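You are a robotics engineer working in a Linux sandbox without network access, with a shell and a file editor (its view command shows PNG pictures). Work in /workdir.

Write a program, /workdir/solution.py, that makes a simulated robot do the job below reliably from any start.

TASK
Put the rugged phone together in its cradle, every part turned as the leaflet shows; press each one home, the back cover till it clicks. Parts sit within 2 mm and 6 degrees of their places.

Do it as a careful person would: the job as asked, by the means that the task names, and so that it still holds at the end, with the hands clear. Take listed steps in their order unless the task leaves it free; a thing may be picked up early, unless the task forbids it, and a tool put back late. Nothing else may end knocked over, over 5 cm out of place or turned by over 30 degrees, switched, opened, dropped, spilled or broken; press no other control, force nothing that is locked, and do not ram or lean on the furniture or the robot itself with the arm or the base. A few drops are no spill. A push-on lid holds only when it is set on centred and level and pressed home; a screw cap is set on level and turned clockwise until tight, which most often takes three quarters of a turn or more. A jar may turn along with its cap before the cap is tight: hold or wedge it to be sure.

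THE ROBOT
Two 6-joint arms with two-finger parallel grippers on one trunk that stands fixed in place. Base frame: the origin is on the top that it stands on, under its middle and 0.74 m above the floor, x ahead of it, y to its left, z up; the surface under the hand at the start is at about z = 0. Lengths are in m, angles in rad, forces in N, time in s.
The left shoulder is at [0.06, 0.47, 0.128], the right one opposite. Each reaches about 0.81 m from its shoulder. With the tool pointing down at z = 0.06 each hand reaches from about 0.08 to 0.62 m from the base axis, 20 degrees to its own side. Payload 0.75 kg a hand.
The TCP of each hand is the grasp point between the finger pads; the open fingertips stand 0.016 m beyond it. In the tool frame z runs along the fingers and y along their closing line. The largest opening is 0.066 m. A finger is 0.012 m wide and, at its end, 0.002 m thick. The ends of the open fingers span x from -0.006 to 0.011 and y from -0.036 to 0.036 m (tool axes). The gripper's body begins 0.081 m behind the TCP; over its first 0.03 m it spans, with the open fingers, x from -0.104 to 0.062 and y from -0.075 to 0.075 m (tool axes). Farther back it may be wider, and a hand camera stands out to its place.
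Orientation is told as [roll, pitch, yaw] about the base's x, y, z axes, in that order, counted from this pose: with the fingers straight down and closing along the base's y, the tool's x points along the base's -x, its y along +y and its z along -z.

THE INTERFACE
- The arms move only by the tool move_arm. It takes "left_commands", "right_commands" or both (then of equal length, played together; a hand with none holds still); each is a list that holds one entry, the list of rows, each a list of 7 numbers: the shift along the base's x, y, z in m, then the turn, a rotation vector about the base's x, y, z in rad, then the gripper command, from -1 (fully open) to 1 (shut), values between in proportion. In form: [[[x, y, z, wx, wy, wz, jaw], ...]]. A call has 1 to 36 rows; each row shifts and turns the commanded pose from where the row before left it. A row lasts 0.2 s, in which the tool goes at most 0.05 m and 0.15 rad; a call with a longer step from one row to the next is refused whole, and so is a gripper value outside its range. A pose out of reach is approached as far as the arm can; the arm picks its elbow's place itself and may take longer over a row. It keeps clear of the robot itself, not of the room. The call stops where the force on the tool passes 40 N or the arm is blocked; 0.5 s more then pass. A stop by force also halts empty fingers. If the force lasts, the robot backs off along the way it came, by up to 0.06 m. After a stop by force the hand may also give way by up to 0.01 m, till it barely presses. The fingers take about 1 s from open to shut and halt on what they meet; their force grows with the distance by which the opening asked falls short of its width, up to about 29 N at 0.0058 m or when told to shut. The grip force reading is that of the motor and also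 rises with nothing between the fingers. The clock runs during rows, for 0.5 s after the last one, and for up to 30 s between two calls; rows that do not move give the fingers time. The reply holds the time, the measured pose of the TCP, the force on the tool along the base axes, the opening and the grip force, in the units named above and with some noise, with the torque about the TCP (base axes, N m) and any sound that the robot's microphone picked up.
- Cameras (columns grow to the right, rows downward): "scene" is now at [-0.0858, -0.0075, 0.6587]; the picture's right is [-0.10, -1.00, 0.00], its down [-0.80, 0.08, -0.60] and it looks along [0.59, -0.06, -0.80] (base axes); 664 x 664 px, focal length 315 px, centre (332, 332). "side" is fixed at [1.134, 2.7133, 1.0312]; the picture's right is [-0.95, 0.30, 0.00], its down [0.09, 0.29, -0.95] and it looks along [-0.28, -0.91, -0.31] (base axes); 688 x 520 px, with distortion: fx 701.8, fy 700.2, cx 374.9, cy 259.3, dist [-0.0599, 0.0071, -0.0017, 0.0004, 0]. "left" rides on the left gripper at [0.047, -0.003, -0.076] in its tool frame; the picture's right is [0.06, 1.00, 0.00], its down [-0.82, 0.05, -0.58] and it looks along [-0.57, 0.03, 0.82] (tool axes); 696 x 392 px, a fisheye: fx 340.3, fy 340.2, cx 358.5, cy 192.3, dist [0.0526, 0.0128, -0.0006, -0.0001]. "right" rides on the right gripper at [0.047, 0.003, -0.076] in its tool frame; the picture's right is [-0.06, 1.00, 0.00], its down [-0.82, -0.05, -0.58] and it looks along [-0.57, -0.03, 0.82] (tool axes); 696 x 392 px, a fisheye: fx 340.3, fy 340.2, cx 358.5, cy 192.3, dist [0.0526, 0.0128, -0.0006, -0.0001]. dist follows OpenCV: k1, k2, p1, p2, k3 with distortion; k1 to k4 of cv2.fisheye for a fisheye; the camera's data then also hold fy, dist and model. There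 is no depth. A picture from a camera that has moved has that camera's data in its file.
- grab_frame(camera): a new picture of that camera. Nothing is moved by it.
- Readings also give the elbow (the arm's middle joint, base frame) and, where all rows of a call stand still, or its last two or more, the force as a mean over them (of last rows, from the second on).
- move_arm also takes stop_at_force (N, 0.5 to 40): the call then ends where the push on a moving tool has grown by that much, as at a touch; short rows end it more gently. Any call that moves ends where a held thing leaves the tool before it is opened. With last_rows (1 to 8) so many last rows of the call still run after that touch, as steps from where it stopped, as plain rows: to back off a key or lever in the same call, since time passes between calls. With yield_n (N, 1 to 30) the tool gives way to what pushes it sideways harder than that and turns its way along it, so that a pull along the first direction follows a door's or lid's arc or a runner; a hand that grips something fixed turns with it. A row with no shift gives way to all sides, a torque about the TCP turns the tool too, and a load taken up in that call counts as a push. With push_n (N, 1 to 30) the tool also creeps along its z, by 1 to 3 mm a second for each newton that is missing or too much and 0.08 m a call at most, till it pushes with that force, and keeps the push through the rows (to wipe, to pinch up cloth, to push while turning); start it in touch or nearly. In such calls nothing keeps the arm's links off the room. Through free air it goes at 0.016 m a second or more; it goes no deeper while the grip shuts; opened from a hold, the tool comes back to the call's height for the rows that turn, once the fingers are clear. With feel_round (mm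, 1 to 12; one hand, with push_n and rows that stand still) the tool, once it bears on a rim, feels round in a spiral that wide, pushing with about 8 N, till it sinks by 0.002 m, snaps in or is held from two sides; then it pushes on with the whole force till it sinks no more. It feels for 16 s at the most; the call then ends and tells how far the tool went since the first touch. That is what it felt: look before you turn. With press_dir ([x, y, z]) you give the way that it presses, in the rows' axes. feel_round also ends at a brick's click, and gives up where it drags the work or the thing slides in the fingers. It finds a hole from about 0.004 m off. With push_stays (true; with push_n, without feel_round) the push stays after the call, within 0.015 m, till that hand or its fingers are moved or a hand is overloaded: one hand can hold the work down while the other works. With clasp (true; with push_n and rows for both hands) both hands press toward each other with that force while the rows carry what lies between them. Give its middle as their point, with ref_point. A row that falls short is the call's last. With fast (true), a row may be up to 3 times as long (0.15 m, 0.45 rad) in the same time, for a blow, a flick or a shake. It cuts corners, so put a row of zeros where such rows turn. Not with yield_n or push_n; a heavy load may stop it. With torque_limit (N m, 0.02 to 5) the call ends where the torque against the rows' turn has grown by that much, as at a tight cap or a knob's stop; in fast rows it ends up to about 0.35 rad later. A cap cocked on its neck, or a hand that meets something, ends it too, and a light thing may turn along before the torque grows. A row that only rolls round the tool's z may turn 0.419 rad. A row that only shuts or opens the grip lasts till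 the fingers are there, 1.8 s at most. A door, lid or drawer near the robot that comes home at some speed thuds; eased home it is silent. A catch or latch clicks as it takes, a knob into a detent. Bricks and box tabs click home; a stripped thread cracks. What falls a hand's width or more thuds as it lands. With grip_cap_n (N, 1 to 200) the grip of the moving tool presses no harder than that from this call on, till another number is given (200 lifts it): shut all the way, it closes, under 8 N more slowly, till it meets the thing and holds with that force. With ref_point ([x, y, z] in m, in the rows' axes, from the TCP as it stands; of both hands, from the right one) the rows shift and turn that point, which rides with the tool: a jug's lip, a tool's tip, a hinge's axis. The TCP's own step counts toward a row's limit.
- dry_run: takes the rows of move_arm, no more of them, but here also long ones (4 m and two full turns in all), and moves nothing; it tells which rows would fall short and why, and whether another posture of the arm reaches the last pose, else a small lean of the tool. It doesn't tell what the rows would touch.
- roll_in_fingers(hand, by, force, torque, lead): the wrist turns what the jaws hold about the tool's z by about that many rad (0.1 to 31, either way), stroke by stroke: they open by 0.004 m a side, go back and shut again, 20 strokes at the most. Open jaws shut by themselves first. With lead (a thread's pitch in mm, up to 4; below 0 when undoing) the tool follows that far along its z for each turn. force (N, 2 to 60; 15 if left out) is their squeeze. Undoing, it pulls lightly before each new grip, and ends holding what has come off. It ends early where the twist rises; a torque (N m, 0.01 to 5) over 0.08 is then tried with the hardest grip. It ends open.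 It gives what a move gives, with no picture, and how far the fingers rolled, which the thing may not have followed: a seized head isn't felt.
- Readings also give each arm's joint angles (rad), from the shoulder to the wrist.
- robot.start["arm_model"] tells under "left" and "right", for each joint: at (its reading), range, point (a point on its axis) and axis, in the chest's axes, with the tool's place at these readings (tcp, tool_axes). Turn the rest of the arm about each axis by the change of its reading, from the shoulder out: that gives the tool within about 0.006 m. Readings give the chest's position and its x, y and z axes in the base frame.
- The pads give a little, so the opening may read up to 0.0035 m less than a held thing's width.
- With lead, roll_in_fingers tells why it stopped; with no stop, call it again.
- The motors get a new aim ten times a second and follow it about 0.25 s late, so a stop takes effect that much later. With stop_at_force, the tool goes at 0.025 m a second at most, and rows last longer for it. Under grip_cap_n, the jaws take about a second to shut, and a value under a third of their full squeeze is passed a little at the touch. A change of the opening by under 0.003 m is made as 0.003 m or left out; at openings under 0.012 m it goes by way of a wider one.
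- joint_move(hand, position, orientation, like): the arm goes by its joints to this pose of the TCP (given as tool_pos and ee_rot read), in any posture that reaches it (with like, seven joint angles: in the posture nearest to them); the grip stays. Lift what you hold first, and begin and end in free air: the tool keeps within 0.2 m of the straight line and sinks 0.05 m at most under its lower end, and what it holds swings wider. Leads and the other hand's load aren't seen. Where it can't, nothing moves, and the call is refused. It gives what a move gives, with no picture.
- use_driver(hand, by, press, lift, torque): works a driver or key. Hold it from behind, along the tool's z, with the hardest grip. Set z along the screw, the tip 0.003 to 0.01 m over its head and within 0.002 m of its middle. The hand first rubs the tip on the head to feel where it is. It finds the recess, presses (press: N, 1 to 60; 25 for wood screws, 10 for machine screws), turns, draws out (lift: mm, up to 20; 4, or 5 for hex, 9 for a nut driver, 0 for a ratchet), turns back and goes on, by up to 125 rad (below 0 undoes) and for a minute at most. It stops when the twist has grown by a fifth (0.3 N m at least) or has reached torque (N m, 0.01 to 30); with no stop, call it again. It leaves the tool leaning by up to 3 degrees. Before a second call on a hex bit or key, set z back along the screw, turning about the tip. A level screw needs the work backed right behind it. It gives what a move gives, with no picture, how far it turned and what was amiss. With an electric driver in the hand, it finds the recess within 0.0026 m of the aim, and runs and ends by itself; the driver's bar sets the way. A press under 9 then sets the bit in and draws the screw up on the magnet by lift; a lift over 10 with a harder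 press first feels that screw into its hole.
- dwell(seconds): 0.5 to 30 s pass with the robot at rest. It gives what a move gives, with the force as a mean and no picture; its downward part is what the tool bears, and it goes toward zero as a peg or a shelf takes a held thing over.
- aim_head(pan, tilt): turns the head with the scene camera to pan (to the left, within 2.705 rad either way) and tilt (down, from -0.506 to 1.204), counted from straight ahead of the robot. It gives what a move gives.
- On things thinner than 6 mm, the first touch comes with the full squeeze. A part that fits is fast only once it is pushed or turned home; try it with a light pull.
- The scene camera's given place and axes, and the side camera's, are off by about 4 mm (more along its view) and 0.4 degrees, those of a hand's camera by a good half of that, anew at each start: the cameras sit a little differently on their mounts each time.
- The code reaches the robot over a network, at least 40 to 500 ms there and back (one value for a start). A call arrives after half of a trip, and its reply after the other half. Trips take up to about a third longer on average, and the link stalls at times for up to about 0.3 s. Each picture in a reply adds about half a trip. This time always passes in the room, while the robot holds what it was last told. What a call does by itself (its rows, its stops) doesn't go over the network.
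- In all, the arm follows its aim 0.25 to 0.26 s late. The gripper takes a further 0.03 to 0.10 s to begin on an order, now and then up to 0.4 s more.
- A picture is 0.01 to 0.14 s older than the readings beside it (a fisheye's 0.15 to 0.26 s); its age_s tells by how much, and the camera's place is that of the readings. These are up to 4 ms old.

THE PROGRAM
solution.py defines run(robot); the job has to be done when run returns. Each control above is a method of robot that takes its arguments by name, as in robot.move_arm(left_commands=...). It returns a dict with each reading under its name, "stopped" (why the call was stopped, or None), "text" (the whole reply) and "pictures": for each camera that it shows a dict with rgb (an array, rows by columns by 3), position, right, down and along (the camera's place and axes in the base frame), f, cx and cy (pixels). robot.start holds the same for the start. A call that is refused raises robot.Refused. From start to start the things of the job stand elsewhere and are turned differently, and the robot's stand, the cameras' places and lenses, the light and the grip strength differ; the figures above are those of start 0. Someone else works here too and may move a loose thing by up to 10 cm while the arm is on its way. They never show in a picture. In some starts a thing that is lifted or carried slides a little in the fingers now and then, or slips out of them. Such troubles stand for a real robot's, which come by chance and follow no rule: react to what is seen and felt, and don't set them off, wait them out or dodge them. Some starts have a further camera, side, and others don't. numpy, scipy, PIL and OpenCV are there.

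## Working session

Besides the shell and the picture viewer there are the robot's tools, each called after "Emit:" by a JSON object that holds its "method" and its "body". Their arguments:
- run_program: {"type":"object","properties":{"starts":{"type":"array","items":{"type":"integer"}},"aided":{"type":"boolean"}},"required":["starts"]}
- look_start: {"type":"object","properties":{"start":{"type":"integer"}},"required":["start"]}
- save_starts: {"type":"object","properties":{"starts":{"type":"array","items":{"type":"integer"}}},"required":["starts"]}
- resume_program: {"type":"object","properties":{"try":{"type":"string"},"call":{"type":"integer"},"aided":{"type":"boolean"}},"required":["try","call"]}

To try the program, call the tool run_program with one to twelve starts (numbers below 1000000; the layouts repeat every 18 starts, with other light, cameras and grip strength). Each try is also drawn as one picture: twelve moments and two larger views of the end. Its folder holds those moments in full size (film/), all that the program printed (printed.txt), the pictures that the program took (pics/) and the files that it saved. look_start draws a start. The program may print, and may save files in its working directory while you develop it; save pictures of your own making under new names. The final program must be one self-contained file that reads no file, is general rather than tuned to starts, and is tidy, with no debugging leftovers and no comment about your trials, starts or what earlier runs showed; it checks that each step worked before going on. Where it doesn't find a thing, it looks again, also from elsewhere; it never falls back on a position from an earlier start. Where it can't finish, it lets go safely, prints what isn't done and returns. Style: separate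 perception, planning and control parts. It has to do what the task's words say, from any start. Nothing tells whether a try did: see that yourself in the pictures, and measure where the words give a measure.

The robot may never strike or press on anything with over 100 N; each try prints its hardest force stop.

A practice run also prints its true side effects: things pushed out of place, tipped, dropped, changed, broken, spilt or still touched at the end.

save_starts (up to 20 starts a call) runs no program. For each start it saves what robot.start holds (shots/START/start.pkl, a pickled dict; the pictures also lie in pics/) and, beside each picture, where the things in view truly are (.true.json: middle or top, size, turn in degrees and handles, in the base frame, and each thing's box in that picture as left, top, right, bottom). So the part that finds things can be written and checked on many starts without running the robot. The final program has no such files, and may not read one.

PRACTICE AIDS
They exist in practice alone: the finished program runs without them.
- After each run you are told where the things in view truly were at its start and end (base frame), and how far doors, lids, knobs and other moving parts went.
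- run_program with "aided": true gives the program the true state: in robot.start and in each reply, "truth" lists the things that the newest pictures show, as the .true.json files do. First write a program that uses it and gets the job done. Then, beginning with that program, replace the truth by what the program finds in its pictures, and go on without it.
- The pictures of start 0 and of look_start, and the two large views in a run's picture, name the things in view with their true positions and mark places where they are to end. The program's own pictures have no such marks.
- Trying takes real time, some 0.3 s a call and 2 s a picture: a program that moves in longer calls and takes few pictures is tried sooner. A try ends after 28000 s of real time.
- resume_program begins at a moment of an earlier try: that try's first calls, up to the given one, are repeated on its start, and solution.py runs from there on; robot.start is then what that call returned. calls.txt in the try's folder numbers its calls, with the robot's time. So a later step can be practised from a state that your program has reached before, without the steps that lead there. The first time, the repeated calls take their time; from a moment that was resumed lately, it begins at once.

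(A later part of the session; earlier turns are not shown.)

```bash
cd /workdir; cat runs/013_start0/notes.txt | cut -c1-260; ls runs; ls runs/013_start0
```

```text
11 look left seen 160 0.97 [ 0.47  0.5  -0.17 -0.07  0.12 -0.03]
13 look left seen 138 0.99 [ 0.36  0.68 -0.08 -0.   -0.01 -0.06]
15 look left seen 169 0.99 [ 0.07  0.13 -0.07 -0.05 -0.03  0.05]
18 look left seen 76 0.93 [-0.44 -0.08 -0.26 -0.03  0.01 -0.02]
20 look left seen 118 0.92 [ 0.05 -0.13  0.06  0.02 -0.04  0.  ]
22 look left seen 154 0.93 [-0.06  0.05  0.01 -0.02  0.04 -0.02]
24 look left seen 0 0.00 [0. 0. 0. 0. 0. 0.]
26 look left seen 2 1.00 [ 0.   -0.01 -0.01 -0.    0.   -0.  ]
36 look right seen 159 0.98 [ 0.24  0.24  0.11 -0.01 -0.01 -0.08]
38 look right seen 127 1.00 [ 0.21 -0.44 -0.01 -0.03  0.06 -0.1 ]
40 look right seen 168 0.87 [-0.34  0.23 -0.12 -0.04 -0.16  0.12]
43 look right seen 77 0.96 [-0.04  0.13  0.11  0.01 -0.01 -0.08]
45 look right seen 117 0.99 [-0.92 -0.5   0.09 -0.05 -0.05  0.02]
47 look right seen 112 0.86 [-0.17 -0.42  0.31  0.02  0.08  0.02]
49 look right seen 0 0.00 [0. 0. 0. 0. 0. 0.]
51 look right seen 0 0.00 [0. 0. 0. 0. 0. 0.]
52 CHECKPOINT
52 pick main board left [ 0.  0. -1.] [ 0. -1.  0.]
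54 look left seen 0 0.00 [0. 0. 0. 0. 0. 0.]
54 first 0.69 331.3 0.9 [-165.3   120.11   16.75] 7.87
59 glide [ 2.43  1.65  2.4   0.49 -0.19 -0.59]
60 look left seen 0 0.00 [0. 0. 0. 0. 0. 0.]
60 second 662.6 0.89 [-165.4   120.24   16.39] 7.95
65 glide [-0.83  0.4   1.76  0.46 -0.08 -0.38]
66 grip 27.9 29.0 [-0.63  0.5   1.96  0.46 -0.08 -0.38]
68 look left seen 0 0.00 [0. 0. 0. 0. 0. 0.]
68 hold 271.3 0.8 [-0.51  0.02 -0.29] [0.07 0.02 0.08 0.47 0.31 0.23]
68 CHECKPOINT
71 look left seen 104 0.97 [-0.   -0.24  0.07 -0.01 -0.02  0.  ]
71 hold 271.3 0.69 [-0.46  0.08 -0.2 ] [0.05 0.06 0.09 0.02 0.43 0.03]
74 glide [ 0.76  1.08  0.13  0.51 -0.26 -0.03]
75 sink [ 0.86  1.08 -2.67  0.51 -0.26 -0.03] [-1.2, 1.4, 3.6]
76 sink [ 0.76  0.98 -2.57  0.51 -0.26 -0.03] [-2.2, 4.0, 5.7]
77 sink [ 0.43  0.79 -2.56  0.51 -0.15  0.09] [-3.1, 4.4, 7.5]
78 sink [-0.07  0.7  -2.46  0.51 -0.15  0.08] [-3.4, 4.8, 9.8]
79 push 5 [-0.87 -0.1  -2.66  0.5  -0.15  0.08] [-3.23, 4.0, 6.12] ([], None)
80 push 12 [-1.19 -0.47 -2.55  0.56 -0.03  0.08] [-3.72, 5.57, 12.41] ([], None)
81 push 20 [-1.35 -0.61 -2.45  0.38  0.13  0.2 ] [-5.61, 8.43, 20.17] ([], None)
82 look left seen 90 0.85 [-0.25 -0.69 -0.    0.08 -0.01 -0.05]
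82 hold 272.3 0.72 [ 0.12  0.2  -1.04] [ 0.58  0.12 -0.84 -0.38  1.82  0.2 ]
83 released 30.9 [-0.39 -0.81 -2.58  0.38  0.26  0.11] ([], None)
85 look left seen 97 0.79 [-0.31 -0.41 -0.14  0.05 -0.01 -0.02]
85 seated 303.3 0.72 [ 0.19  0.22 -0.02 -0.04  0.06  0.02] (array([0., 0., 0., 0.]), 'tilt', 0)
85 CHECKPOINT
85 pick storage module left [ 0.  0. -1.] [ 0. -1.  0.]
87 look left seen 0 0.00 [0. 0. 0. 0. 0. 0.]
87 first 0.68 54.6 0.85 [-224.85  139.62   16.96] 80.16
91 glide [ 0.38  0.07 -0.76  0.21 -0.55 -0.25]
92 look left seen 0 0.00 [0. 0. 0. 0. 0. 0.]
92 second 109.2 0.82 [-224.9   139.45   16.79] 80.22
95 glide [ 0.09 -0.37 -0.33  0.21 -0.54 -0.29]
96 grip 15.0 16.0 [-0.05  0.1   0.28  0.41 -0.34 -0.34]
98 look left seen 0 0.00 [0. 0. 0. 0. 0. 0.]
98 hold 36.3 0.81 [-0.24 -0.07  1.76] [-0.18 -0.07  0.04 -0.01 -0.08 -0.01]
98 CHECKPOINT
101 look left seen 76 0.75 [-0.02 -0.04 -0.09 -0.03  0.04  0.02]
101 hold 36.3 0.96 [-0.22  0.    1.62] [ 0.02  0.08 -0.14 -0.01 -0.19  0.04]
105 glide [ 0.15  0.46  0.53 -0.39 -0.47  0.12]
106 sink [-0.09  0.15 -1.46 -0.51 -0.36  0.13] [0.1, 0.1, 1.2]
107 sink [-0.19  0.05 -1.26 -0.51 -0.36  0.13] [-1.0, 1.3, 2.8]
108 sink [-0.51 -0.24 -1.06 -0.51 -0.3   0.13] [-0.8, 1.9, 5.8]
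109 sink [-1.05 -0.57 -1.25 -0.63 -0.19  0.13] [-1.1, 0.7, 8.0]
110 push 5 [-0.95 -0.77 -1.25 -0.63 -0.19  0.13] [-0.64, 0.49, 6.23] ([], None)
111 push 12 [-1.35 -1.06 -0.93 -0.69  0.15  0.19] [-1.71, 2.02, 12.57] ([], None)
112 push 20 [-0.87 -1.04  0.57 -0.69  0.21  0.2 ] [-4.32, 6.24, 19.89] (['heard: snap'], None)
113 look left seen 71 0.78 [ 0.12 -0.08  0.03 -0.01  0.    0.  ]
113 hold 36.3 0.88 [-0.29 -0.    1.52] [-0.08 -0.   -0.1   0.02 -0.33 -0.05]
114 released 20.7 [-3.66 -1.05  0.69 -0.93  0.72  0.26] ([], None)
116 look left seen 73 0.78 [ 0.12  0.03  0.04 -0.03 -0.01  0.02]
116 seated 40.6 0.92 [-0.95  0.44  0.07  0.01  0.   -0.65] (array([-0.5, -0. ,  0.3, -0. ]), 'tilt', 0)
116 CHECKPOINT
116 pick card reader left [ 0.  0. -1.] [ 0. -1.  0.]
118 look left seen 0 0.00 [0. 0. 0. 0. 0. 0.]
118 first 0.83 39.7 1.0 [-44.87 119.89  16.98] 11.67
127 glide [-0.28  0.81  1.4  -0.46  0.93 -0.01]
128 look left seen 0 0.00 [0. 0. 0. 0. 0. 0.]
128 second 79.4 0.94 [-44.95 119.94  17.01] 11.82
134 glide [ 0.4  -0.17 -0.37 -0.6   1.07  0.16]
135 grip 18.0 19.0 [ 0.2  -0.16 -0.17 -0.6   1.07  0.16]
137 look left seen 0 0.00 [0. 0. 0. 0. 0. 0.]
137 hold 19.4 0.98 [0.31 0.   2.32] [ 0.09  0.    0.15 -0.03  0.83  0.06]
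137 CHECKPOINT
140 look left seen 109 0.84 [ 0.22 -0.22  0.04 -0.05  0.07  0.09]
140 hold 19.4 0.85 [ 0.17 -0.    2.22] [-0.13 -0.   -0.1  -0.03 -0.67  0.06]
143 glide [ 0.15  0.7  -0.28 -0.85 -0.33  0.05]
144 sink [ 0.08  0.44 -1.58 -0.73 -0.44 -0.06] [-0.7, 0.4, 2.1]
145 sink [-0.26  0.01 -1.47 -0.85 -0.33 -0.06] [-1.6, 0.1, 3.1]
146 sink [-0.39 -0.08 -1.27 -0.85 -0.21 -0.06] [-0.9, 1.5, 3.7]
147 sink [-0.73 -0.2  -1.36 -0.97 -0.1  -0.05] [-0.8, 0.8, 8.4]
148 push 5 [-0.3  -0.4  -0.27 -0.96 -0.22 -0.05] [-0.82, 0.42, 6.3] (['heard: snap'], None)
149 push 12 [-0.69 -0.5  -0.05 -1.03  0.07 -0.04] [-1.73, 1.64, 12.52] ([], None)
150 push 20 [-1.2  -1.13  0.97 -1.26  0.41 -0.03] [-4.0, 5.92, 19.97] ([], None)
151 look left seen 97 0.79 [-0.41 -0.38  0.06  0.    0.03 -0.06]
151 hold 19.4 0.57 [ 0.05 -0.    2.23] [-0.13 -0.    0.   -0.02  0.3   0.02]
152 released 23.5 [-3.67 -1.09  0.99 -1.46  0.87  0.11] ([], None)
154 look left seen 103 0.83 [ 0.19  0.13 -0.05 -0.    0.04  0.02]
154 seated 29.7 0.93 [-1.64 -0.09  0.04 -0.   -0.    0.27] (array([-0.5, -0. ,  0.3,  0. ]), 'tilt', 0)
154 CHECKPOINT
154 pick shield can left [ 0.  0. -1.] [0. 1. 0.]
156 look left seen 0 0.00 [0. 0. 0. 0. 0. 0.]
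156 first 0.87 47.25 0.91 [-95.01 145.05  16.97] 170.35
161 glide [ 0.33  0.89  1.24 -0.12 -0.11  0.27]
162 look left seen 0 0.00 [0. 0. 0. 0. 0. 0.]
162 second 94.5 0.93 [-95.11 144.88  16.69] 170.42
165 glide [-0.22 -0.45 -0.13 -0.16  0.02  0.31]
166 grip 19.0 20.0 [ 0.07 -0.71  1.37 -0.38  0.05  0.44]
168 look left seen 0 0.00 [0. 0. 0. 0. 0. 0.]
168 hold 23.25 0.96 [ 0.9  -0.    0.78] [ 0.21 -0.    0.16  0.06  0.72 -0.09]
168 CHECKPOINT
171 look left seen 129 0.88 [ 0.19 -0.13  0.37  0.    0.05  0.02]
171 hold 23.25 0.81 [ 0.89 -0.    0.74] [-0.01 -0.   -0.04 -0.08  0.2   0.13]
176 glide [ 0.42 -0.36 -0.12  0.04  0.31  0.06]
177 sink [-0.11 -0.65 -2.31  0.04  0.43  0.06] [0.2, 0.3, 1.5]
178 sink [-0.22 -0.37 -1.11 -0.08  0.43  0.07] [0.8, -1.2, 4.7]
179 sink [-0.35 -0.36 -1.   -0.08  0.54  0.08] [1.0, 0.6, 6.9]
180 sink [-0.46 -0.36 -0.9  -0.08  0.54 -0.04] [1.3, 0.6, 6.9]
181 push 5 [-0.46 -0.16 -1.   -0.08  0.54 -0.04] [1.52, -1.2, 6.53] ([], None)
182 push 12 [-1.49 -0.52 -0.79 -0.38  0.94 -0.02] [0.25, 1.47, 12.5] ([], None)
183 push 20 [-2.02 -0.85 -0.47 -0.62  1.33 -0.  ] [-2.09, 5.35, 19.77] ([], None)
184 look left seen 111 0.78 [-0.57 -0.11  0.    0.03 -0.04  0.01]
184 hold 23.25 0.66 [ 0.91 -0.    0.76] [ 0.02 -0.    0.02  0.04 -0.2  -0.1 ]
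185 released 24.5 [-4.19 -1.01 -0.34 -0.94  1.64  0.13] ([], None)
187 look left seen 113 0.82 [ 0.01  0.27  0.09 -0.03  0.06  0.04]
187 seated 33.4 0.37 [ 0.2  -0.31 -0.03 -0.01 -0.    2.84] (array([ -2.5 ,   0.  ,   2.3 , 166.01]), 'tilt', 11)
187 CHECKPOINT
187 pick wide camera left [ 0.  0. -1.] [0. 1. 0.]
189 look left seen 97 0.77 [ 0.2   0.18  0.    0.02 -0.07  0.02]
189 first 0.91 69.4 0.97 [-214.7    60.28   16.93] 77.72
194 glide [-0.67  0.62 -0.56 -0.01 -0.    0.5 ]
195 look left seen 32 0.94 [ 0.02  0.41 -0.09  0.03  0.01  0.02]
195 second 138.8 0.98 [-214.62   60.22   16.98] 77.7
198 glide [ 0.46  0.09 -0.28  0.05 -0.06  0.39]
199 grip 12.9 13.9 [ 0.24  0.23 -0.07  0.13  0.04  0.39]
201 look left seen 26 1.00 [ 0.17  0.14  0.05  0.05 -0.02 -0.03]
201 hold 43.2 0.98 [-0.03  0.09  4.99] [0.15 0.09 0.22 0.03 0.58 0.02]
201 CHECKPOINT
204 look left seen 87 0.90 [ 0.08 -0.17  0.05  0.   -0.02  0.04]
204 hold 45.2 0.83 [-0.11  0.04  5.06] [-0.08 -0.05  0.07 -0.03 -0.11  0.02]
209 glide [-0.15 -0.12  0.57 -0.3   0.3  -0.07]
210 sink [-0.26 -0.41 -1.03 -0.3   0.3  -0.06] [0.1, 0.3, 1.1]
211 sink [-0.36 -0.3  -0.53 -0.3   0.3  -0.06] [0.8, -0.5, 4.0]
212 sink [-0.49 -0.19 -0.42 -0.3   0.41 -0.06] [1.0, -0.5, 7.5]
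213 sink [-0.53 -0.22 -0.42 -0.42  0.53 -0.05] [1.3, 0.0, 9.7]
214 push 5 [-0.43  0.08 -0.42 -0.42  0.53 -0.05] [1.64, -1.58, 6.63] ([], None)
215 push 12 [-1.05 -0.25 -0.19 -0.66  0.92 -0.04] [0.22, 1.09, 12.34] ([], None)
216 push 20 [-1.69 -0.78  2.43 -0.95  1.32 -0.03] [-1.81, 4.89, 19.62] (['heard: snap'], None)
217 look left seen 73 0.84 [-0.44 -0.58 -0.06  0.02 -0.02  0.07]
217 hold 44.2 0.79 [-0.33  0.04  4.82] [-0.22 -0.   -0.24 -0.01  0.31  0.01]
218 released 18.0 [-1.69 -3.06  2.52 -1.3   1.51 -0.18] ([], None)
220 look left seen 97 0.85 [-0.1  -0.22  0.03 -0.02  0.05 -0.11]
220 seated 38.25 0.98 [-0.09 -0.59 -0.04 -0.    0.01  0.04] (array([  0.  ,  -1.  ,   0.  , -89.01]), 'tilt', 0)
220 CHECKPOINT
220 pick main camera left [ 0.  0. -1.] [ 0. -1.  0.]
222 look left seen 70 0.91 [-0.12  0.13  0.04  0.    0.02  0.  ]
222 first 0.91 87.4 1.0 [-149.9    20.1    16.98] 14.74
227 glide [ 0.64  0.12  0.21 -0.14  0.22 -0.45]
228 look left seen 43 0.82 [-0.13  0.08 -0.13 -0.02  0.03  0.01]
228 second 174.8 0.98 [-149.98   20.21   17.06] 15.03
231 glide [-0.07  0.82 -0.18  0.06  0.04 -0.24]
232 grip 16.0 17.0 [ 0.05  0.96  0.21  0.19  0.02 -0.24]
234 look left seen 48 0.84 [ 0.08  0.01 -0.03 -0.01  0.   -0.02]
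234 hold 56.5 0.93 [-0.54  0.02  4.47] [ 0.39  0.02 -0.01  0.02 -0.01  0.03]
234 CHECKPOINT
237 look left seen 88 0.86 [-0.03 -0.34  0.24  0.02  0.04 -0.11]
237 hold 56.5 0.72 [-0.54 -0.03  4.42] [-0.   -0.05 -0.05 -0.02 -0.88 -0.03]
241 glide [ 0.86  0.98  1.39 -0.71 -0.09  0.36]
242 sink [ 0.76  0.92 -1.51 -0.59 -0.09  0.36] [-1.8, 2.0, 3.5]
243 sink [ 0.47  0.62 -1.31 -0.59 -0.09  0.47] [-3.3, 3.9, 6.2]
244 sink [ 0.29  0.42 -1.01 -0.59 -0.15  0.47] [-4.7, 5.8, 7.9]
245 sink [-0.03  0.13 -1.01 -0.59 -0.09  0.47] [-3.6, 4.4, 9.0]
246 push 5 [-0.69 -0.39 -1.2  -0.71  0.08  0.41] [-2.39, 1.98, 6.18] ([], None)
247 push 12 [-1.21 -0.9  -0.89 -0.77  0.14  0.35] [-4.93, 5.43, 12.67] ([], None)
248 push 20 [-0.76 -1.27  1.82 -0.77  0.31  0.37] [-6.19, 7.54, 19.96] (['heard: snap'], None)
249 look left seen 60 0.94 [-0.15 -0.18 -0.49 -0.05  0.04  0.03]
249 hold 56.35 0.69 [-0.8   0.05  4.06] [-0.25  0.08 -0.36  0.04 -0.71 -0.03]
250 released 18.7 [-1.91 -1.35  2.07 -0.89  0.59  0.48] ([], None)
252 look left seen 65 0.37 [-0.22  0.07 -0.25 -0.03  0.05  0.02]
252 seated 68.2 0.21 [-0.26  0.76  0.02  0.    0.   -0.31] (array([-5.,  0.,  9.,  0.]), 'tilt', 4)
252 CHECKPOINT
002_start1
003_start0
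004_start0
005_start0
006_start0
006_start6
007_start0
008_start0
009_start0
010_start0
011_start0
012_start0
013_start0
calls.txt
cp116.pkl
cp137.pkl
cp154.pkl
cp168.pkl
cp187.pkl
cp201.pkl
cp220.pkl
cp234.pkl
cp252.pkl
cp52.pkl
cp68.pkl
cp85.pkl
cp98.pkl
film
film.png
log.pkl
notes.txt
ov0068.png
ov0071.png
ov0082.png
ov0085.png
ov0098.png
ov0101.png
ov0113.png
ov0116.png
ov0137.png
ov0140.png
ov0151.png
ov0154.png
ov0168.png
ov0171.png
ov0184.png
ov0187.png
ov0201.png
ov0204.png
ov0217.png
ov0220.png
ov0234.png
ov0237.png
ov0249.png
ov0252.png
pics
printed.txt
solution.py
```

View /workdir/start0/pics/000_scene.png

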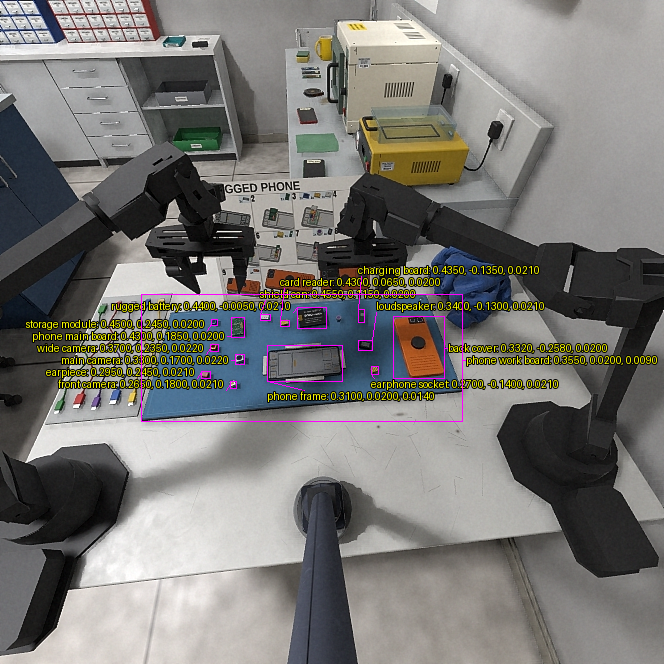

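```bash
cd /workdir; ls runs/013_start0/pics | head -80 | tr '\n' ' '; cat runs/013_start0/printed.txt | head -40; cat dev/mont.py dev/lib.py dev/plot.py dev/an12.py
```

```text
000_left.json 000_left.png 000_right.json 000_right.png 000_scene.json 000_scene.png 000_side.json 000_side.png 007_left.json 007_left.png 009_left.json 009_left.png 012_left.json 012_left.png 014_left.json 014_left.png 017_left.json 017_left.png 020_left.json 020_left.png 025_left.json 025_left.png 028_left.json 028_left.png 030_left.json 030_left.png 033_left.json 033_left.png 035_left.json 035_left.png 041_right.json 041_right.png 043_right.json 043_right.png 046_right.json 046_right.png 048_right.json 048_right.png 051_right.json 051_right.png 054_right.json 054_right.png 059_right.json 059_right.png 062_right.json 062_right.png 064_right.json 064_right.png 067_right.json 067_right.png 069_right.json 069_right.png 074_left.json 074_left.png 080_left.json 080_left.png 089_left.json 089_left.png 093_left.json 093_left.png 106_left.json 106_left.png 109_left.json 109_left.png 112_left.json 112_left.png 117_left.json 117_left.png 124_left.json 124_left.png 127_left.json 127_left.png 141_left.json 141_left.png 144_left.json 144_left.png 146_left.json 146_left.png 157_left.json 157_left.png import sys
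from PIL import Image, ImageDraw
def mont(files,out,cols=2,scale=1.0,rot=True,crop=None):
    ims=[]
    for f in files:
        im=Image.open(f).convert('RGB') if isinstance(f,str) else Image.fromarray(f)
        if crop: im=im.crop(crop)
        if rot: im=im.rotate(180)
        if scale!=1: im=im.resize((int(im.width*scale),int(im.height*scale)),Image.BICUBIC)
        if isinstance(f,str): ImageDraw.Draw(im).text((3,3),f.split('/')[-1],fill=(255,255,0))
        ims.append(im)
    w=max(i.width for i in ims); h=max(i.height for i in ims)
    W=Image.new('RGB',(w*cols,h*((len(ims)+cols-1)//cols)))
    for k,i in enumerate(ims): W.paste(i,((k%cols)*w,(k//cols)*h))
    W.save(out)
if __name__=='__main__':
    mont(sys.argv[4:],sys.argv[1],int(sys.argv[2]),float(sys.argv[3]))
import glob,pickle,json,sys,time
for f in sorted(glob.glob('/workdir/src/[a-y]_*.py')): exec(compile(open(f).read(),f,'exec'))
from PIL import Image,ImageDraw
np.set_printoptions(suppress=True,linewidth=200,precision=2)
NAMES={'phone main board':'main board','rugged battery':'battery'}
def truth_of(things):
    T={NAMES.get(t['name'],t['name']):t for t in things}; o=T['phone frame']['centre']
    return {n:level_pose(-(t['centre'][1]-o[1])*1000,(t['centre'][0]-o[0])*1000,t['foot_top_z'][0]*1000,np.radians(t['yaw']+90)) for n,t in T.items()}
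def truth(k): return truth_of(json.load(open('/workdir/shots/%d/pics/000_scene.true.json'%k))['things'])
BY={p.name:p for p in PARTS}
import numpy as np
from PIL import Image,ImageDraw
COL=[(220,0,0),(0,150,0),(0,0,230),(200,130,0),(160,0,160),(0,160,160),(0,0,0),(130,130,130)]
def panel(series,w=440,h=300,title='',xr=None,yr=None,dots=True):
    im=Image.new('RGB',(w,h),'white'); d=ImageDraw.Draw(im)
    X=np.concatenate([np.asarray(s[0],float) for s in series]); Y=np.concatenate([np.asarray(s[1],float) for s in series])
    xr=xr or (X.min()-1e-9,X.max()+1e-9); yr=yr or (Y.min()-1e-9,Y.max()+1e-9)
    fx=lambda x:35+(x-xr[0])/(xr[1]-xr[0])*(w-45); fy=lambda y:h-18-(y-yr[0])/(yr[1]-yr[0])*(h-34)
    def ticks(r):
        st=10**np.floor(np.log10((r[1]-r[0])/4)); st*=[k for k in(1,2,5,10) if (r[1]-r[0])/(st*k)<=10][0]; return np.arange(np.ceil(r[0]/st),r[1]/st+1e-9)*st
    for t in ticks(xr): d.line([fx(t),16,fx(t),h-18],fill=(225,225,225)); d.text((fx(t)-8,h-15),'%g'%round(t,4),fill='black')
    for t in ticks(yr): d.line([35,fy(t),w-10,fy(t)],fill=(225,225,225)); d.text((2,fy(t)-5),'%g'%round(t,4),fill='black')
    for k,s in enumerate(series):
        c=COL[(s[2] if len(s)>2 else k)%8]; p=[(fx(x),fy(y)) for x,y in zip(s[0],s[1])]
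        if dots!='only': d.line(p,fill=c)
        if dots:
            for x,y in p: d.ellipse([x-1.5,y-1.5,x+1.5,y+1.5],fill=c)
    d.text((40,2),title,fill='black'); return im
def sheet(ims,cols,out='/tmp/a.png'):
    w,h=ims[0].size; W=Image.new('RGB',(w*cols,h*-(-len(ims)//cols)),'white')
    for k,i in enumerate(ims): W.paste(i,(k%cols*w,k//cols*h))
    W.save(out)
from lib import *
from xlib import rpy2R
np.set_printoptions(suppress=True,linewidth=220,formatter={'float':lambda v:'%6.1f'%v})
def series(run,k=0):
    st=pickle.load(open('../shots/%d/start.pkl'%k,'rb')); L=pickle.load(open(run+'/log.pkl','rb')); out=[]
    CH={h:Chain(st['arm_model'][h],np.array(st['chest position'])) for h in('left','right')}
    tool=lambda l,h: make_pose(1000*np.array(l[h+'_tool_pos']),rpy2R(l[h+'_ee_rot']))
    C={h:tool(st,h) for h in CH}; QC={h:CH[h].rest for h in CH}
    for name,kw,rep in L:
        if name!='move_arm': continue
        h='left' if 'left_commands' in kw else 'right'; rows=np.array(kw[h+'_commands'][0])
        for r in rows: C[h]=nudged(C[h],r[:6]*[1000,1000,1000,1,1,1])
        q=CH[h].solve(tool(rep,h),np.array(rep[h+'_joint angles'])[Chain.JOINTS]); qc=CH[h].solve(C[h],q)
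        out.append((h,len(rows),qc,q,C[h].copy(),tool(rep,h),rep,kw))
    return out
if __name__=='__main__':
  S=series(sys.argv[1])
  for a in sys.argv[2:]:
    i0,i1=map(int,a.split('-'))
    for i in range(i0,i1):
        h,n,qc,q,C,T,rep,kw=S[i]; p=S[i-1]
        print(i,h[0],'%2d'%n,'dC',(C-p[4])[:3,3],'dT',(T-p[5])[:3,3],'dq',(q-p[3])[[0,1,2,4]]*1000,'lag',(qc-q)*1000,'F',rep[h+'_force'])
    print()
```

```bash
cd /workdir; python3 dev/mont.py /tmp/a.png 2 1.0 runs/013_start0/pics/01{4,7}_left.png runs/013_start0/pics/{093,112}_left.png; ls runs/013_start0/pics | tail -60 | grep png | tr '\n' ' '; ls pics; sed -n 1,20p runs/013_start0/calls.txt | cut -c1-200
```

```text
112_left.png 117_left.png 124_left.png 127_left.png 141_left.png 144_left.png 146_left.png 157_left.png 167_left.png 170_left.png 183_left.png 186_left.png 188_left.png 194_left.png 201_left.png 204_left.png 219_left.png 222_left.png 224_left.png 230_left.png 237_left.png 240_left.png 254_left.png 257_left.png 260_left.png 266_left.png 272_left.png 275_left.png 288_left.png 292_left.png a.png
b.png
c.png
m0.png
m1.png
1 5.8 s move_arm
2 9.5 s move_arm
3 14.9 s move_arm
4 16.9 s move_arm
5 17.2 s grab_frame
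6 19.0 s move_arm
7 19.3 s grab_frame
8 21.1 s move_arm
9 21.4 s grab_frame
10 23.9 s move_arm
11 24.2 s grab_frame
12 26.7 s move_arm
13 26.9 s grab_frame
14 32.9 s move_arm
15 33.1 s grab_frame
16 38.8 s move_arm
17 44.2 s move_arm
18 44.4 s grab_frame
19 50.3 s move_arm
20 50.6 s grab_frame
```

View /tmp/a.png

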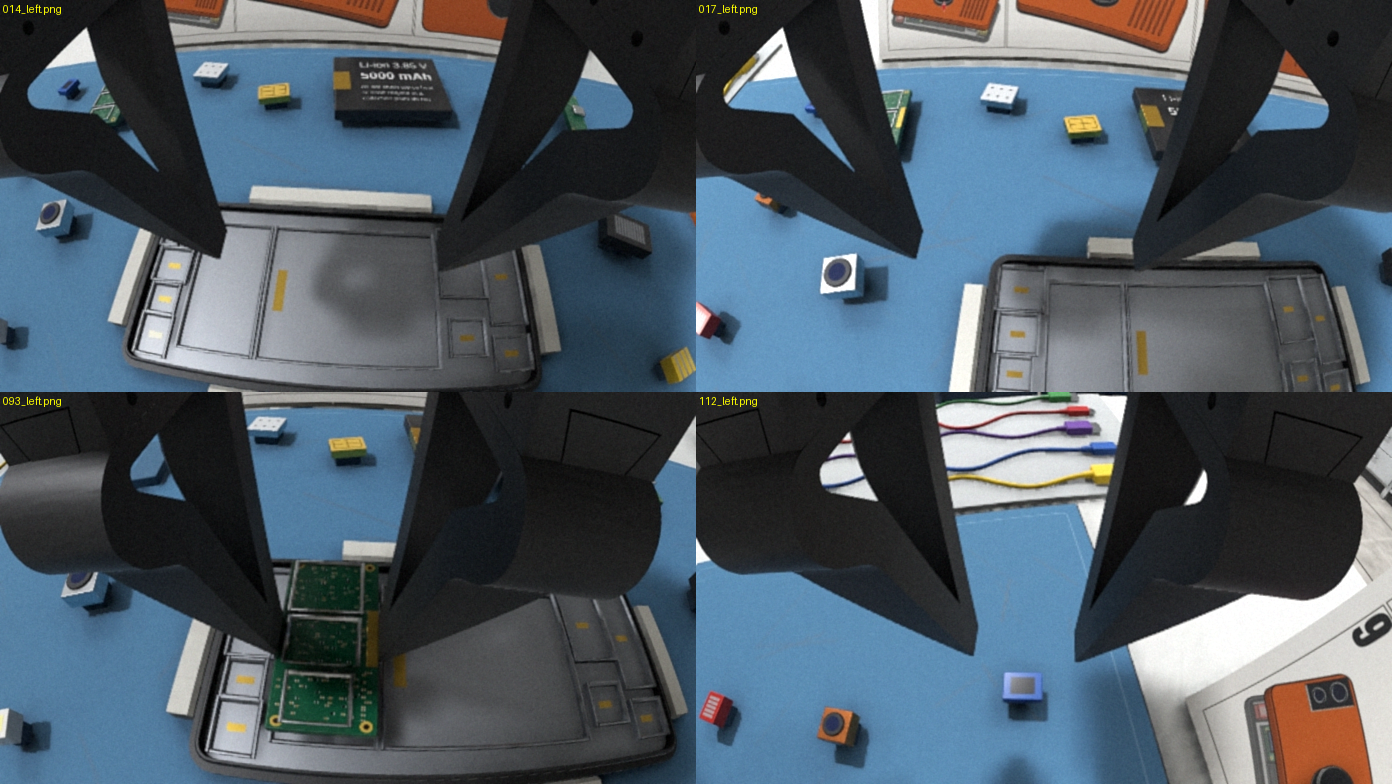

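```bash
cd /workdir; for f in x1 x2 x3 x4 an8 an9 an10 an11 an13; do echo "--- $f"; cat dev/$f.py; done; for r in 007 008 009 010 011 012; do echo $r; tail -n 12 runs/${r}_start0/solution.py | cut -c1-160 | head -3; wc -l runs/${r}_start0/calls.txt; done
```

```text
--- x1
def run(robot):
    robot = Spy(robot); out = {'views': [], 'ctl': []}
    try:
        print('files', len(open('/workdir/NOTES.md').read()))
    except Exception as e: print(e)
    try:
        pic = robot.start['pictures']['scene']
        sc, P = search(View(pic, camera_pose(pic)), CRADLE, (300, 0), (400, 600), 0.0)
        base = inverse(level_pose(*P[:3, 3], wrapped(yaw_of(P) + np.pi / 2, np.pi) - np.pi / 2))
        arms = [Arm(robot, n, base) for n in ('left', 'right')]
        for a, s in zip(arms, (-1, 1)): a.move(downward(s * 330, 0, 180))
        for a, s in zip(arms, (-1, 1)):
            a.move(downward(0, 0, 130)); shots = []
            for w in (16, 40, 66):
                a.open_to(w); shots.append((a.picture(), a.opening))
            f = fit_mount(shots, a.model.mount); print(a.name, 'mount', step_between(a.model.mount, f.pose) * DEG, f.agreement); a.model.mount = f.pose
            T, cov = a.model.camera(a.joints); v = hand_view(shots[-1][0], T, a.model.mount, a.opening)
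            f = first_camera_fit(v, cov); a.model.learn(a.joints, f); print(f.agreement, step_between(T, f.pose) * DEG)
            VS = [(v, a.joints)]
            for x, y, z, yaw in [(0, 0, 55, 0), (70, 20, 55, 0), (40, 0, 60, 1.4), (100, 0, 60, -1.4), (170, -60, 170, 0), (170, 30, 170, 0), (200, 110, 170, 0), (70, 110, 150, 0)]:
                a.move(downward(s * x, y, z, s * yaw), rest=2); m = a.miss(downward(s * x, y, z, s * yaw)); v, cov = a.look(); f = fit_camera(v, cov); a.model.learn(a.joints, f)
                print((x, y, z, yaw), 'miss', m * DEG, 'seen %.0f %.2f' % (f.seen, f.agreement), step_between(v.pose, f.pose) * DEG); VS.append((v, a.joints))
            out['views'] += [(v.picture, a.model.camera(q)[0], a.model.mount) for v, q in VS]
            for x, y, yaw in [(72, 25, 0), (46, -19, 0), (160, 120, .3), (54, 16, -1.57), (220, -20, -1.2)]:
                T = downward(s * x, y, 60, s * yaw); a.move(T); print('to', x, y, yaw, a.miss(T) * DEG)
                for z in [45] * 5 + [44, 43, 42, 41, 40, 39, 38, 37]:
                    T = downward(s * x, y, z, s * yaw); q0 = a.joints; e0 = a.play.slack.copy(); want = a.model.solve(T, q0) - q0; a.move(T, pace=3.0)
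                    out['ctl'].append((a.name, x, y, z, want, a.joints - q0, e0, a.play.width.copy(), a.miss(T)))
                a.move(downward(s * x, y, 60, s * yaw))
            a.move(downward(s * 330, 0, 180))
    except Exception: print(_tb.format_exc())
    _pickle.dump(out, open('out.pkl', 'wb')); robot.save()
--- x2
def run(robot):
    robot = Spy(robot); out = []
    try:
        a = Arm(robot, 'left', np.eye(4))
        a.read(robot.joint_move(hand='left', position=[0.31, 0.08, 0.08], orientation=[0, 0, 0]))
        C = make_pose((310, 80, 80), np.diag([-1., 1, -1])); qc = a.chain.solve(C, a.joints); q0 = qc.copy()
        def go(q, tag, n=1, rest=0):
            nonlocal qc
            P = [a.chain.forward(qc + (q - qc) * k / n)[0] for k in range(n + 1)]
            a.send([step_between(*p) for p in zip(P, P[1:])] + [np.zeros(6)] * rest); qc = q.copy(); out.append((tag, qc - q0, a.joints - q0, np.array(a.reply['left_joint angles'])[Chain.JOINTS] - q0))
        for k in range(3): go(qc, 'still')
        for j, (amp, st) in enumerate([(12, 2), (24, 3), (16, 2), (10, 2), (10, 2), (14, 2)]):
            for v in list(range(st, amp + 1, st)) + list(range(amp - st, -amp - 1, -st)) + list(range(-amp + st, amp + 1, st)) + list(range(amp - st, -1, -st)):
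                q = q0.copy(); q[j] += v / 1000; go(q, j)
        for n in (1, 4):
          for j, amp in enumerate([8, 18, 12, 8, 8, 10]):
            for v in (amp, -amp, amp, -amp, 0):
                q = q0.copy(); q[j] += v / 1000; go(q, 10 * n + j, n)
    except Exception: print(_tb.format_exc())
    _pickle.dump(out, open('out.pkl', 'wb')); robot.save()
--- x3
def run(robot):
    robot = Spy(robot); out = []
    try:
        a = Arm(robot, 'left', np.eye(4))
        def home():
            a.read(robot.joint_move(hand='left', position=[0.31, 0.08, 0.16], orientation=[0, 0, 0]))
            a.send([np.array([0, 0, -5., 0, 0, 0])] * 6)
        def go(tag, rows, **k):
            a.send([np.r_[r, np.zeros(6 - len(r))] for r in rows], **k); out.append((tag, a.joints, a.chain.forward(a.joints)[0][:3, 3], a.reply['time']))
        home()
        for d in (0.02, 0.1, 0.3, 1.0):
            for k in range(16): go('alt%g' % d, [(0, 0, d * (-1) ** k)])
        for k in range(16): go('zero1', [(0, 0, 1), (0, 0, -1)])
        for k in range(16): go('zero1rest', [(0, 0, 1), (0, 0, -1), (0,), (0,), (0,)])
        for d, n in ((0.1, 1), (0.3, 1), (1, 1), (3, 1), (0.2, 15), (1, 3)):
            home()
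            for k in range(20): go('down%gx%d' % (d, n), [(0, 0, -d)] * n)
        home()
        for k in range(20): go('downstop', [(0, 0, -3)], stop_at_force=30)
        home()
        for k in range(20): go('downyield', [(0, 0, -3)], yield_n=25)
    except Exception: print(_tb.format_exc())
    _pickle.dump(out, open('out.pkl', 'wb')); robot.save()
--- x4
def run(robot):
    robot = Spy(robot); out = []
    try:
        base = inverse(level_pose(310, 20, 0, -np.pi / 2))
        arms = [Arm(robot, n, base) for n in ('left', 'right')]
        for a, s in zip(arms, (-1, 1)): a.move(downward(s * 330, 0, 180))
        for a, s in zip(arms, (-1, 1)):
            for x, y, yaw in [(72, 25, 0), (46, -19, 0), (160, 120, .3), (54, 16, -1.57), (220, -20, -1.2), (73, -24, 0), (40, 115, .2), (0, 0, 1.57), (72, -10, 0), (45, 0, 0)]:
                T = downward(s * x, y, 60, s * yaw); a.move(shifted(T, z=30)); a.move(shifted(T, z=14), pace=8); a.trace = [a.miss(T)]
                a.glide(T); out.append(a.trace); a.move(shifted(T, z=30))
            a.move(downward(s * 330, 0, 180))
    except Exception: print(_tb.format_exc())
    _pickle.dump(out, open('out.pkl', 'wb')); robot.save()
--- an8
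import pickle,numpy as np,sys
np.set_printoptions(suppress=True,linewidth=220,precision=1,floatmode='fixed',formatter={'float':lambda v:'%5.1f'%v})
o=pickle.load(open(sys.argv[1]+'/out.pkl','rb'))
for n,x,y,z,want,got,e0,w,m in o['ctl'][:int(sys.argv[2])]:
    print(n[0],x,z,want*1000,got*1000,e0*1000,w[[1,2,4]]*1000,m[:3])
--- an9
import pickle
from plot import *
np.set_printoptions(suppress=True,linewidth=220,formatter={'float':lambda v:'%5.1f'%v})
o=pickle.load(open('../runs/009_start0/out.pkl','rb')); ims=[]
for j in range(6):
    c=np.array([r[1] for r in o if r[0]==j])*1000; q=np.array([r[2] for r in o if r[0]==j])*1000
    ims.append(panel([(c[:,j],q[:,j],j)],title='joint %d'%j)); ims.append(panel([(np.arange(len(q)),q[:,k]-q[0,k]) for k in range(6)],title='all'))
sheet(ims,4)
for r in o:
    if r[0]=='still' or r[0]>=40: print(r[0],r[1]*1000,r[2]*1000,r[3]*1000)
--- an10
import pickle,sys
from plot import *
o=pickle.load(open(sys.argv[1]+'/out.pkl','rb')); ims=[]
for tag in dict.fromkeys(r[0] for r in o):
    q=np.array([r[1] for r in o if r[0]==tag])*1000; p=np.array([r[2] for r in o if r[0]==tag]); n=np.arange(len(q)); t=[r[3] for r in o if r[0]==tag]
    f=(lambda v:v-np.polyval(np.polyfit(n,v,2),n)) if tag.startswith('down') else (lambda v:v-v.mean())
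    ims.append(panel([(n,f(q[:,k])) for k in range(6)],300,220,title=tag+' dt%.1f'%np.diff(t).mean(),yr=(-8,8))); ims.append(panel([(n,f(p[:,k])) for k in range(3)],300,220,title='xyz',yr=(-2,2)))
sheet(ims,6)
--- an11
import pickle,sys
from plot import *
o=pickle.load(open(sys.argv[1]+'/out.pkl','rb')); ims=[]
for t in o:
    t=np.array(t); ims.append(panel([(t[:,2],t[:,0]),(t[:,2],t[:,1]),(t[:,2],t[:,3]*57,4),(t[:,2],t[:,4]*57,5),(t[:,2],t[:,5]*57,7)],300,200,xr=(-18,2),yr=(-3,3)))
sheet(ims,5); E=np.array([t[-1] for t in o]); print(E.std(0),abs(E).max(0),np.mean([len(t) for t in o]))
--- an13
from an12 import *
from plot import *
st=pickle.load(open('../shots/0/start.pkl','rb')); ch=Chain(st['arm_model']['left'],np.array(st['chest position']))
L=pickle.load(open('../runs/009_start0/log.pkl','rb'))[1:]; o=pickle.load(open('../runs/009_start0/out.pkl','rb'))
X=[];Y=[]
for (name,kw,rep),r in zip(L,o):
    q=np.array(rep['left_joint angles'])[Chain.JOINTS]; T,ax,pt=ch.forward(q); J=twists(ax,pt,T[:3,3]); J[:3]/=1000
    Y.append(J.T@np.r_[rep['left_force'],rep['left_ft_torque']]); X.append((r[1]-r[2])*1000)
X=np.array(X);Y=np.array(Y)
sheet([panel([(X[:,j],Y[:,j],j)],dots='only',title='joint %d'%j) for j in range(6)],3)
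print(L[1][2]['text'])
007
            row=list((pb-pa)/n)+list(Rot.from_matrix(Rb@Ra.T).as_rotvec()/n)+[-1]
            r=x.rows(h,[row]*n+[[0]*6+[-1]]*3)
            q=K.ik(*x.pose(h),qc); out.append((tag,(qc-q0)*1000,(q-q0)*1000,r['left_mean force'],r['left_ft_torque']))
141 runs/007_start0/calls.txt
008
                a.move(downward(s * x, y, z, s * yaw), rest=2); m = a.miss(downward(s * x, y, z, s * yaw)); v, cov = a.look(); f = fit_camera(v, cov); a.model.l
                print((x, y, z, yaw), 'miss', m * DEG, 'seen %.0f %.2f' % (f.seen, f.agreement), step_between(v.pose, f.pose) * DEG); VS.append((v, a.joints))
            out['views'] += [(v.picture, a.model.camera(q)[0], a.model.mount) for v, q in VS]
202 runs/008_start0/calls.txt
009
            P = [a.chain.forward(qc + (q - qc) * k / n)[0] for k in range(n + 1)]
            a.send([step_between(*p) for p in zip(P, P[1:])] + [np.zeros(6)] * rest); qc = q.copy(); out.append((tag, qc - q0, a.joints - q0, np.array(a.reply['
        for k in range(3): go(qc, 'still')
298 runs/009_start0/calls.txt
010
            for k in range(16): go('alt%g' % d, [(0, 0, d * (-1) ** k)])
        for k in range(16): go('zero1', [(0, 0, 1), (0, 0, -1)])
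        for k in range(16): go('zero1rest', [(0, 0, 1), (0, 0, -1), (0,), (0,), (0,)])
274 runs/010_start0/calls.txt
011
    robot = Spy(robot); out = []
    try:
        base = inverse(level_pose(310, 20, 0, -np.pi / 2))
183 runs/011_start0/calls.txt
012
        def find_class(s, m, n): return globals()[n] if n in globals() and not m.startswith(('numpy', 'scipy')) else super().find_class(m, n)
    job, n, origin, ex = U(open(path, 'rb')).load(); job.robot = robot; robot.n = n; robot.origin = origin
    for a in job.arms: a.robot = robot
52 runs/012_start0/calls.txt
```

```bash
cd /workdir/dev; python3 an9.py | head -40; cp /tmp/a.png /tmp/b.png; python3 an10.py ../runs/010_start0
```

```text
still [  0.0   0.0   0.0   0.0   0.0   0.0] [ -2.3   5.3   6.1  -0.8  -1.2  -7.0] [ -3.0   5.9   5.6  -0.7  -1.5  -7.0]
still [  0.0   0.0   0.0   0.0   0.0   0.0] [ -2.4   6.0   6.5  -0.8  -2.2  -7.2] [ -3.0   5.9   5.6  -0.7  -1.5  -7.0]
still [  0.0   0.0   0.0   0.0   0.0   0.0] [ -2.1   6.3   6.7  -1.3  -1.9  -6.7] [ -3.0   5.9   5.6  -0.7  -1.5  -7.0]
40 [  8.0   0.0   0.0   0.0   0.0   0.0] [  6.2  16.2   6.6  -2.9   3.9   3.1] [  6.0  14.9   7.6  -2.7   3.5   4.0]
40 [ -8.0   0.0   0.0   0.0   0.0   0.0] [ -4.9  16.0   6.8   1.2   5.1   1.5] [ -4.0  14.9   7.6   1.3   5.5   4.0]
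40 [  8.0   0.0   0.0   0.0   0.0   0.0] [  4.8  16.4   6.2  -0.4  -1.5   2.8] [  4.0  14.9   7.6  -0.7  -1.5   4.0]
40 [ -8.0   0.0   0.0   0.0   0.0   0.0] [ -4.0  15.3   7.2   3.4  -1.5  -0.3] [ -4.0  14.9   7.6   2.3  -1.5  -0.0]
40 [  0.0   0.0   0.0   0.0   0.0   0.0] [ -4.0  15.5   7.3   2.8  -0.9  -0.1] [ -4.0  14.9   7.6   2.3  -1.5  -0.0]
41 [  0.0  18.0   0.0   0.0   0.0   0.0] [ -1.9  21.7   8.1  -4.1  -1.5   4.3] [ -3.0  21.9   7.6  -2.7  -0.5   4.0]
41 [  0.0 -18.0   0.0   0.0   0.0   0.0] [ -2.0  15.0   8.2  -0.7   9.5   3.0] [ -3.0  14.9   7.6  -0.7  10.5   2.0]
41 [  0.0  18.0   0.0   0.0   0.0   0.0] [ -1.3  22.0   8.0  -1.1  -2.2   3.9] [ -3.0  21.9   7.6  -0.7  -1.5   2.0]
41 [  0.0 -18.0   0.0   0.0   0.0   0.0] [ -2.0  12.6   7.0   1.7   3.9   2.3] [ -3.0  11.9   7.6   1.3   3.5   2.0]
41 [  0.0   0.0   0.0   0.0   0.0   0.0] [ -1.9  12.1   7.6   0.6   5.5   2.7] [ -3.0  11.9   7.6  -0.7   6.5   2.0]
42 [  0.0   0.0  12.0   0.0   0.0   0.0] [ -1.3  12.9  15.2  -0.6  -1.2   3.7] [ -3.0  11.9  16.6  -0.7  -0.5   2.0]
42 [  0.0   0.0 -12.0   0.0   0.0   0.0] [ -2.1  13.2   6.4   0.7  -0.2   1.6] [ -3.0  11.9   7.6  -0.7  -1.5   2.0]
42 [  0.0   0.0  12.0   0.0   0.0   0.0] [ -1.0  12.8  16.1   2.4  -2.6   3.1] [ -1.0  11.9  16.6   2.3  -3.5   2.0]
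42 [  0.0   0.0 -12.0   0.0   0.0   0.0] [ -1.0  12.5   0.1  -1.7   3.0   1.5] [ -1.0  11.9   0.6  -0.7   3.5  -0.0]
42 [  0.0   0.0   0.0   0.0   0.0   0.0] [ -1.3  13.1   2.7   0.0   0.9   0.7] [ -1.0  12.9   2.6  -0.7  -0.5  -0.0]
43 [  0.0   0.0   0.0   8.0   0.0   0.0] [ -1.6  13.1   8.7   3.0  -5.7   0.3] [ -1.0  12.9   9.6   2.3  -5.5  -0.0]
43 [  0.0   0.0   0.0  -8.0   0.0   0.0] [ -0.9  12.3   9.7  -5.2  -4.9   1.8] [ -1.0  12.9   9.6  -3.7  -1.5   2.0]
43 [  0.0   0.0   0.0   8.0   0.0   0.0] [ -0.7  13.4   8.3  -0.1   0.8   2.2] [ -1.0  12.9   7.6   1.3   1.5   2.0]
43 [  0.0   0.0   0.0  -8.0   0.0   0.0] [ -0.9  14.3   6.8  -1.3   3.1   1.4] [ -1.0  12.9   7.6  -0.7   1.5   2.0]
43 [  0.0   0.0   0.0   0.0   0.0   0.0] [ -0.9  14.3   6.8  -1.3   3.1   1.4] [ -1.0  12.9   7.6  -0.7   1.5   2.0]
44 [  0.0   0.0   0.0   0.0   8.0   0.0] [ -0.6  13.6   7.7  -0.6   5.7   1.4] [ -1.0  12.9   7.6  -0.7   5.5   2.0]
44 [  0.0   0.0   0.0   0.0  -8.0   0.0] [ -0.4  13.6   8.2   0.0  -5.2   0.5] [ -1.0  12.9   7.6  -0.7  -5.5   2.0]
44 [  0.0   0.0   0.0   0.0   8.0   0.0] [ -0.9  13.1   9.5  -0.2  -0.1  -0.0] [ -1.0  12.9   7.6  -0.7   1.5   2.0]
44 [  0.0   0.0   0.0   0.0  -8.0   0.0] [  0.2  14.9   6.0  -1.1  -2.6   2.4] [ -1.0  12.9   7.6  -0.7  -3.5   2.0]
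44 [  0.0   0.0   0.0   0.0   0.0   0.0] [ -0.5  14.1   7.6  -0.6   5.3   1.6] [ -1.0  12.9   7.6  -0.7   5.5   2.0]
45 [  0.0   0.0   0.0   0.0   0.0  10.0] [ -0.1  14.5   6.9  -2.8   5.3   8.6] [ -1.0  12.9   7.6  -2.7   5.5   7.0]
45 [  0.0   0.0   0.0   0.0   0.0 -10.0] [ -0.2  14.1   4.7  -1.4   9.0  -6.9] [ -1.0  14.9   3.6  -2.7  10.5  -9.0]
45 [  0.0   0.0   0.0   0.0   0.0  10.0] [ -0.6  15.6   3.5   0.7   0.3   1.1] [ -1.0  14.9   3.6   1.3  -0.5  -0.0]
45 [  0.0   0.0   0.0   0.0   0.0 -10.0] [ -0.3  14.5   7.4   1.8  -4.2  -3.0] [ -1.0  14.9   7.6   1.3  -3.5  -2.0]
45 [  0.0   0.0   0.0   0.0   0.0   0.0] [ -0.5  15.0   7.4   2.1  -3.3  -3.3] [ -1.0  14.9   7.6   1.3  -3.5  -3.0]
```

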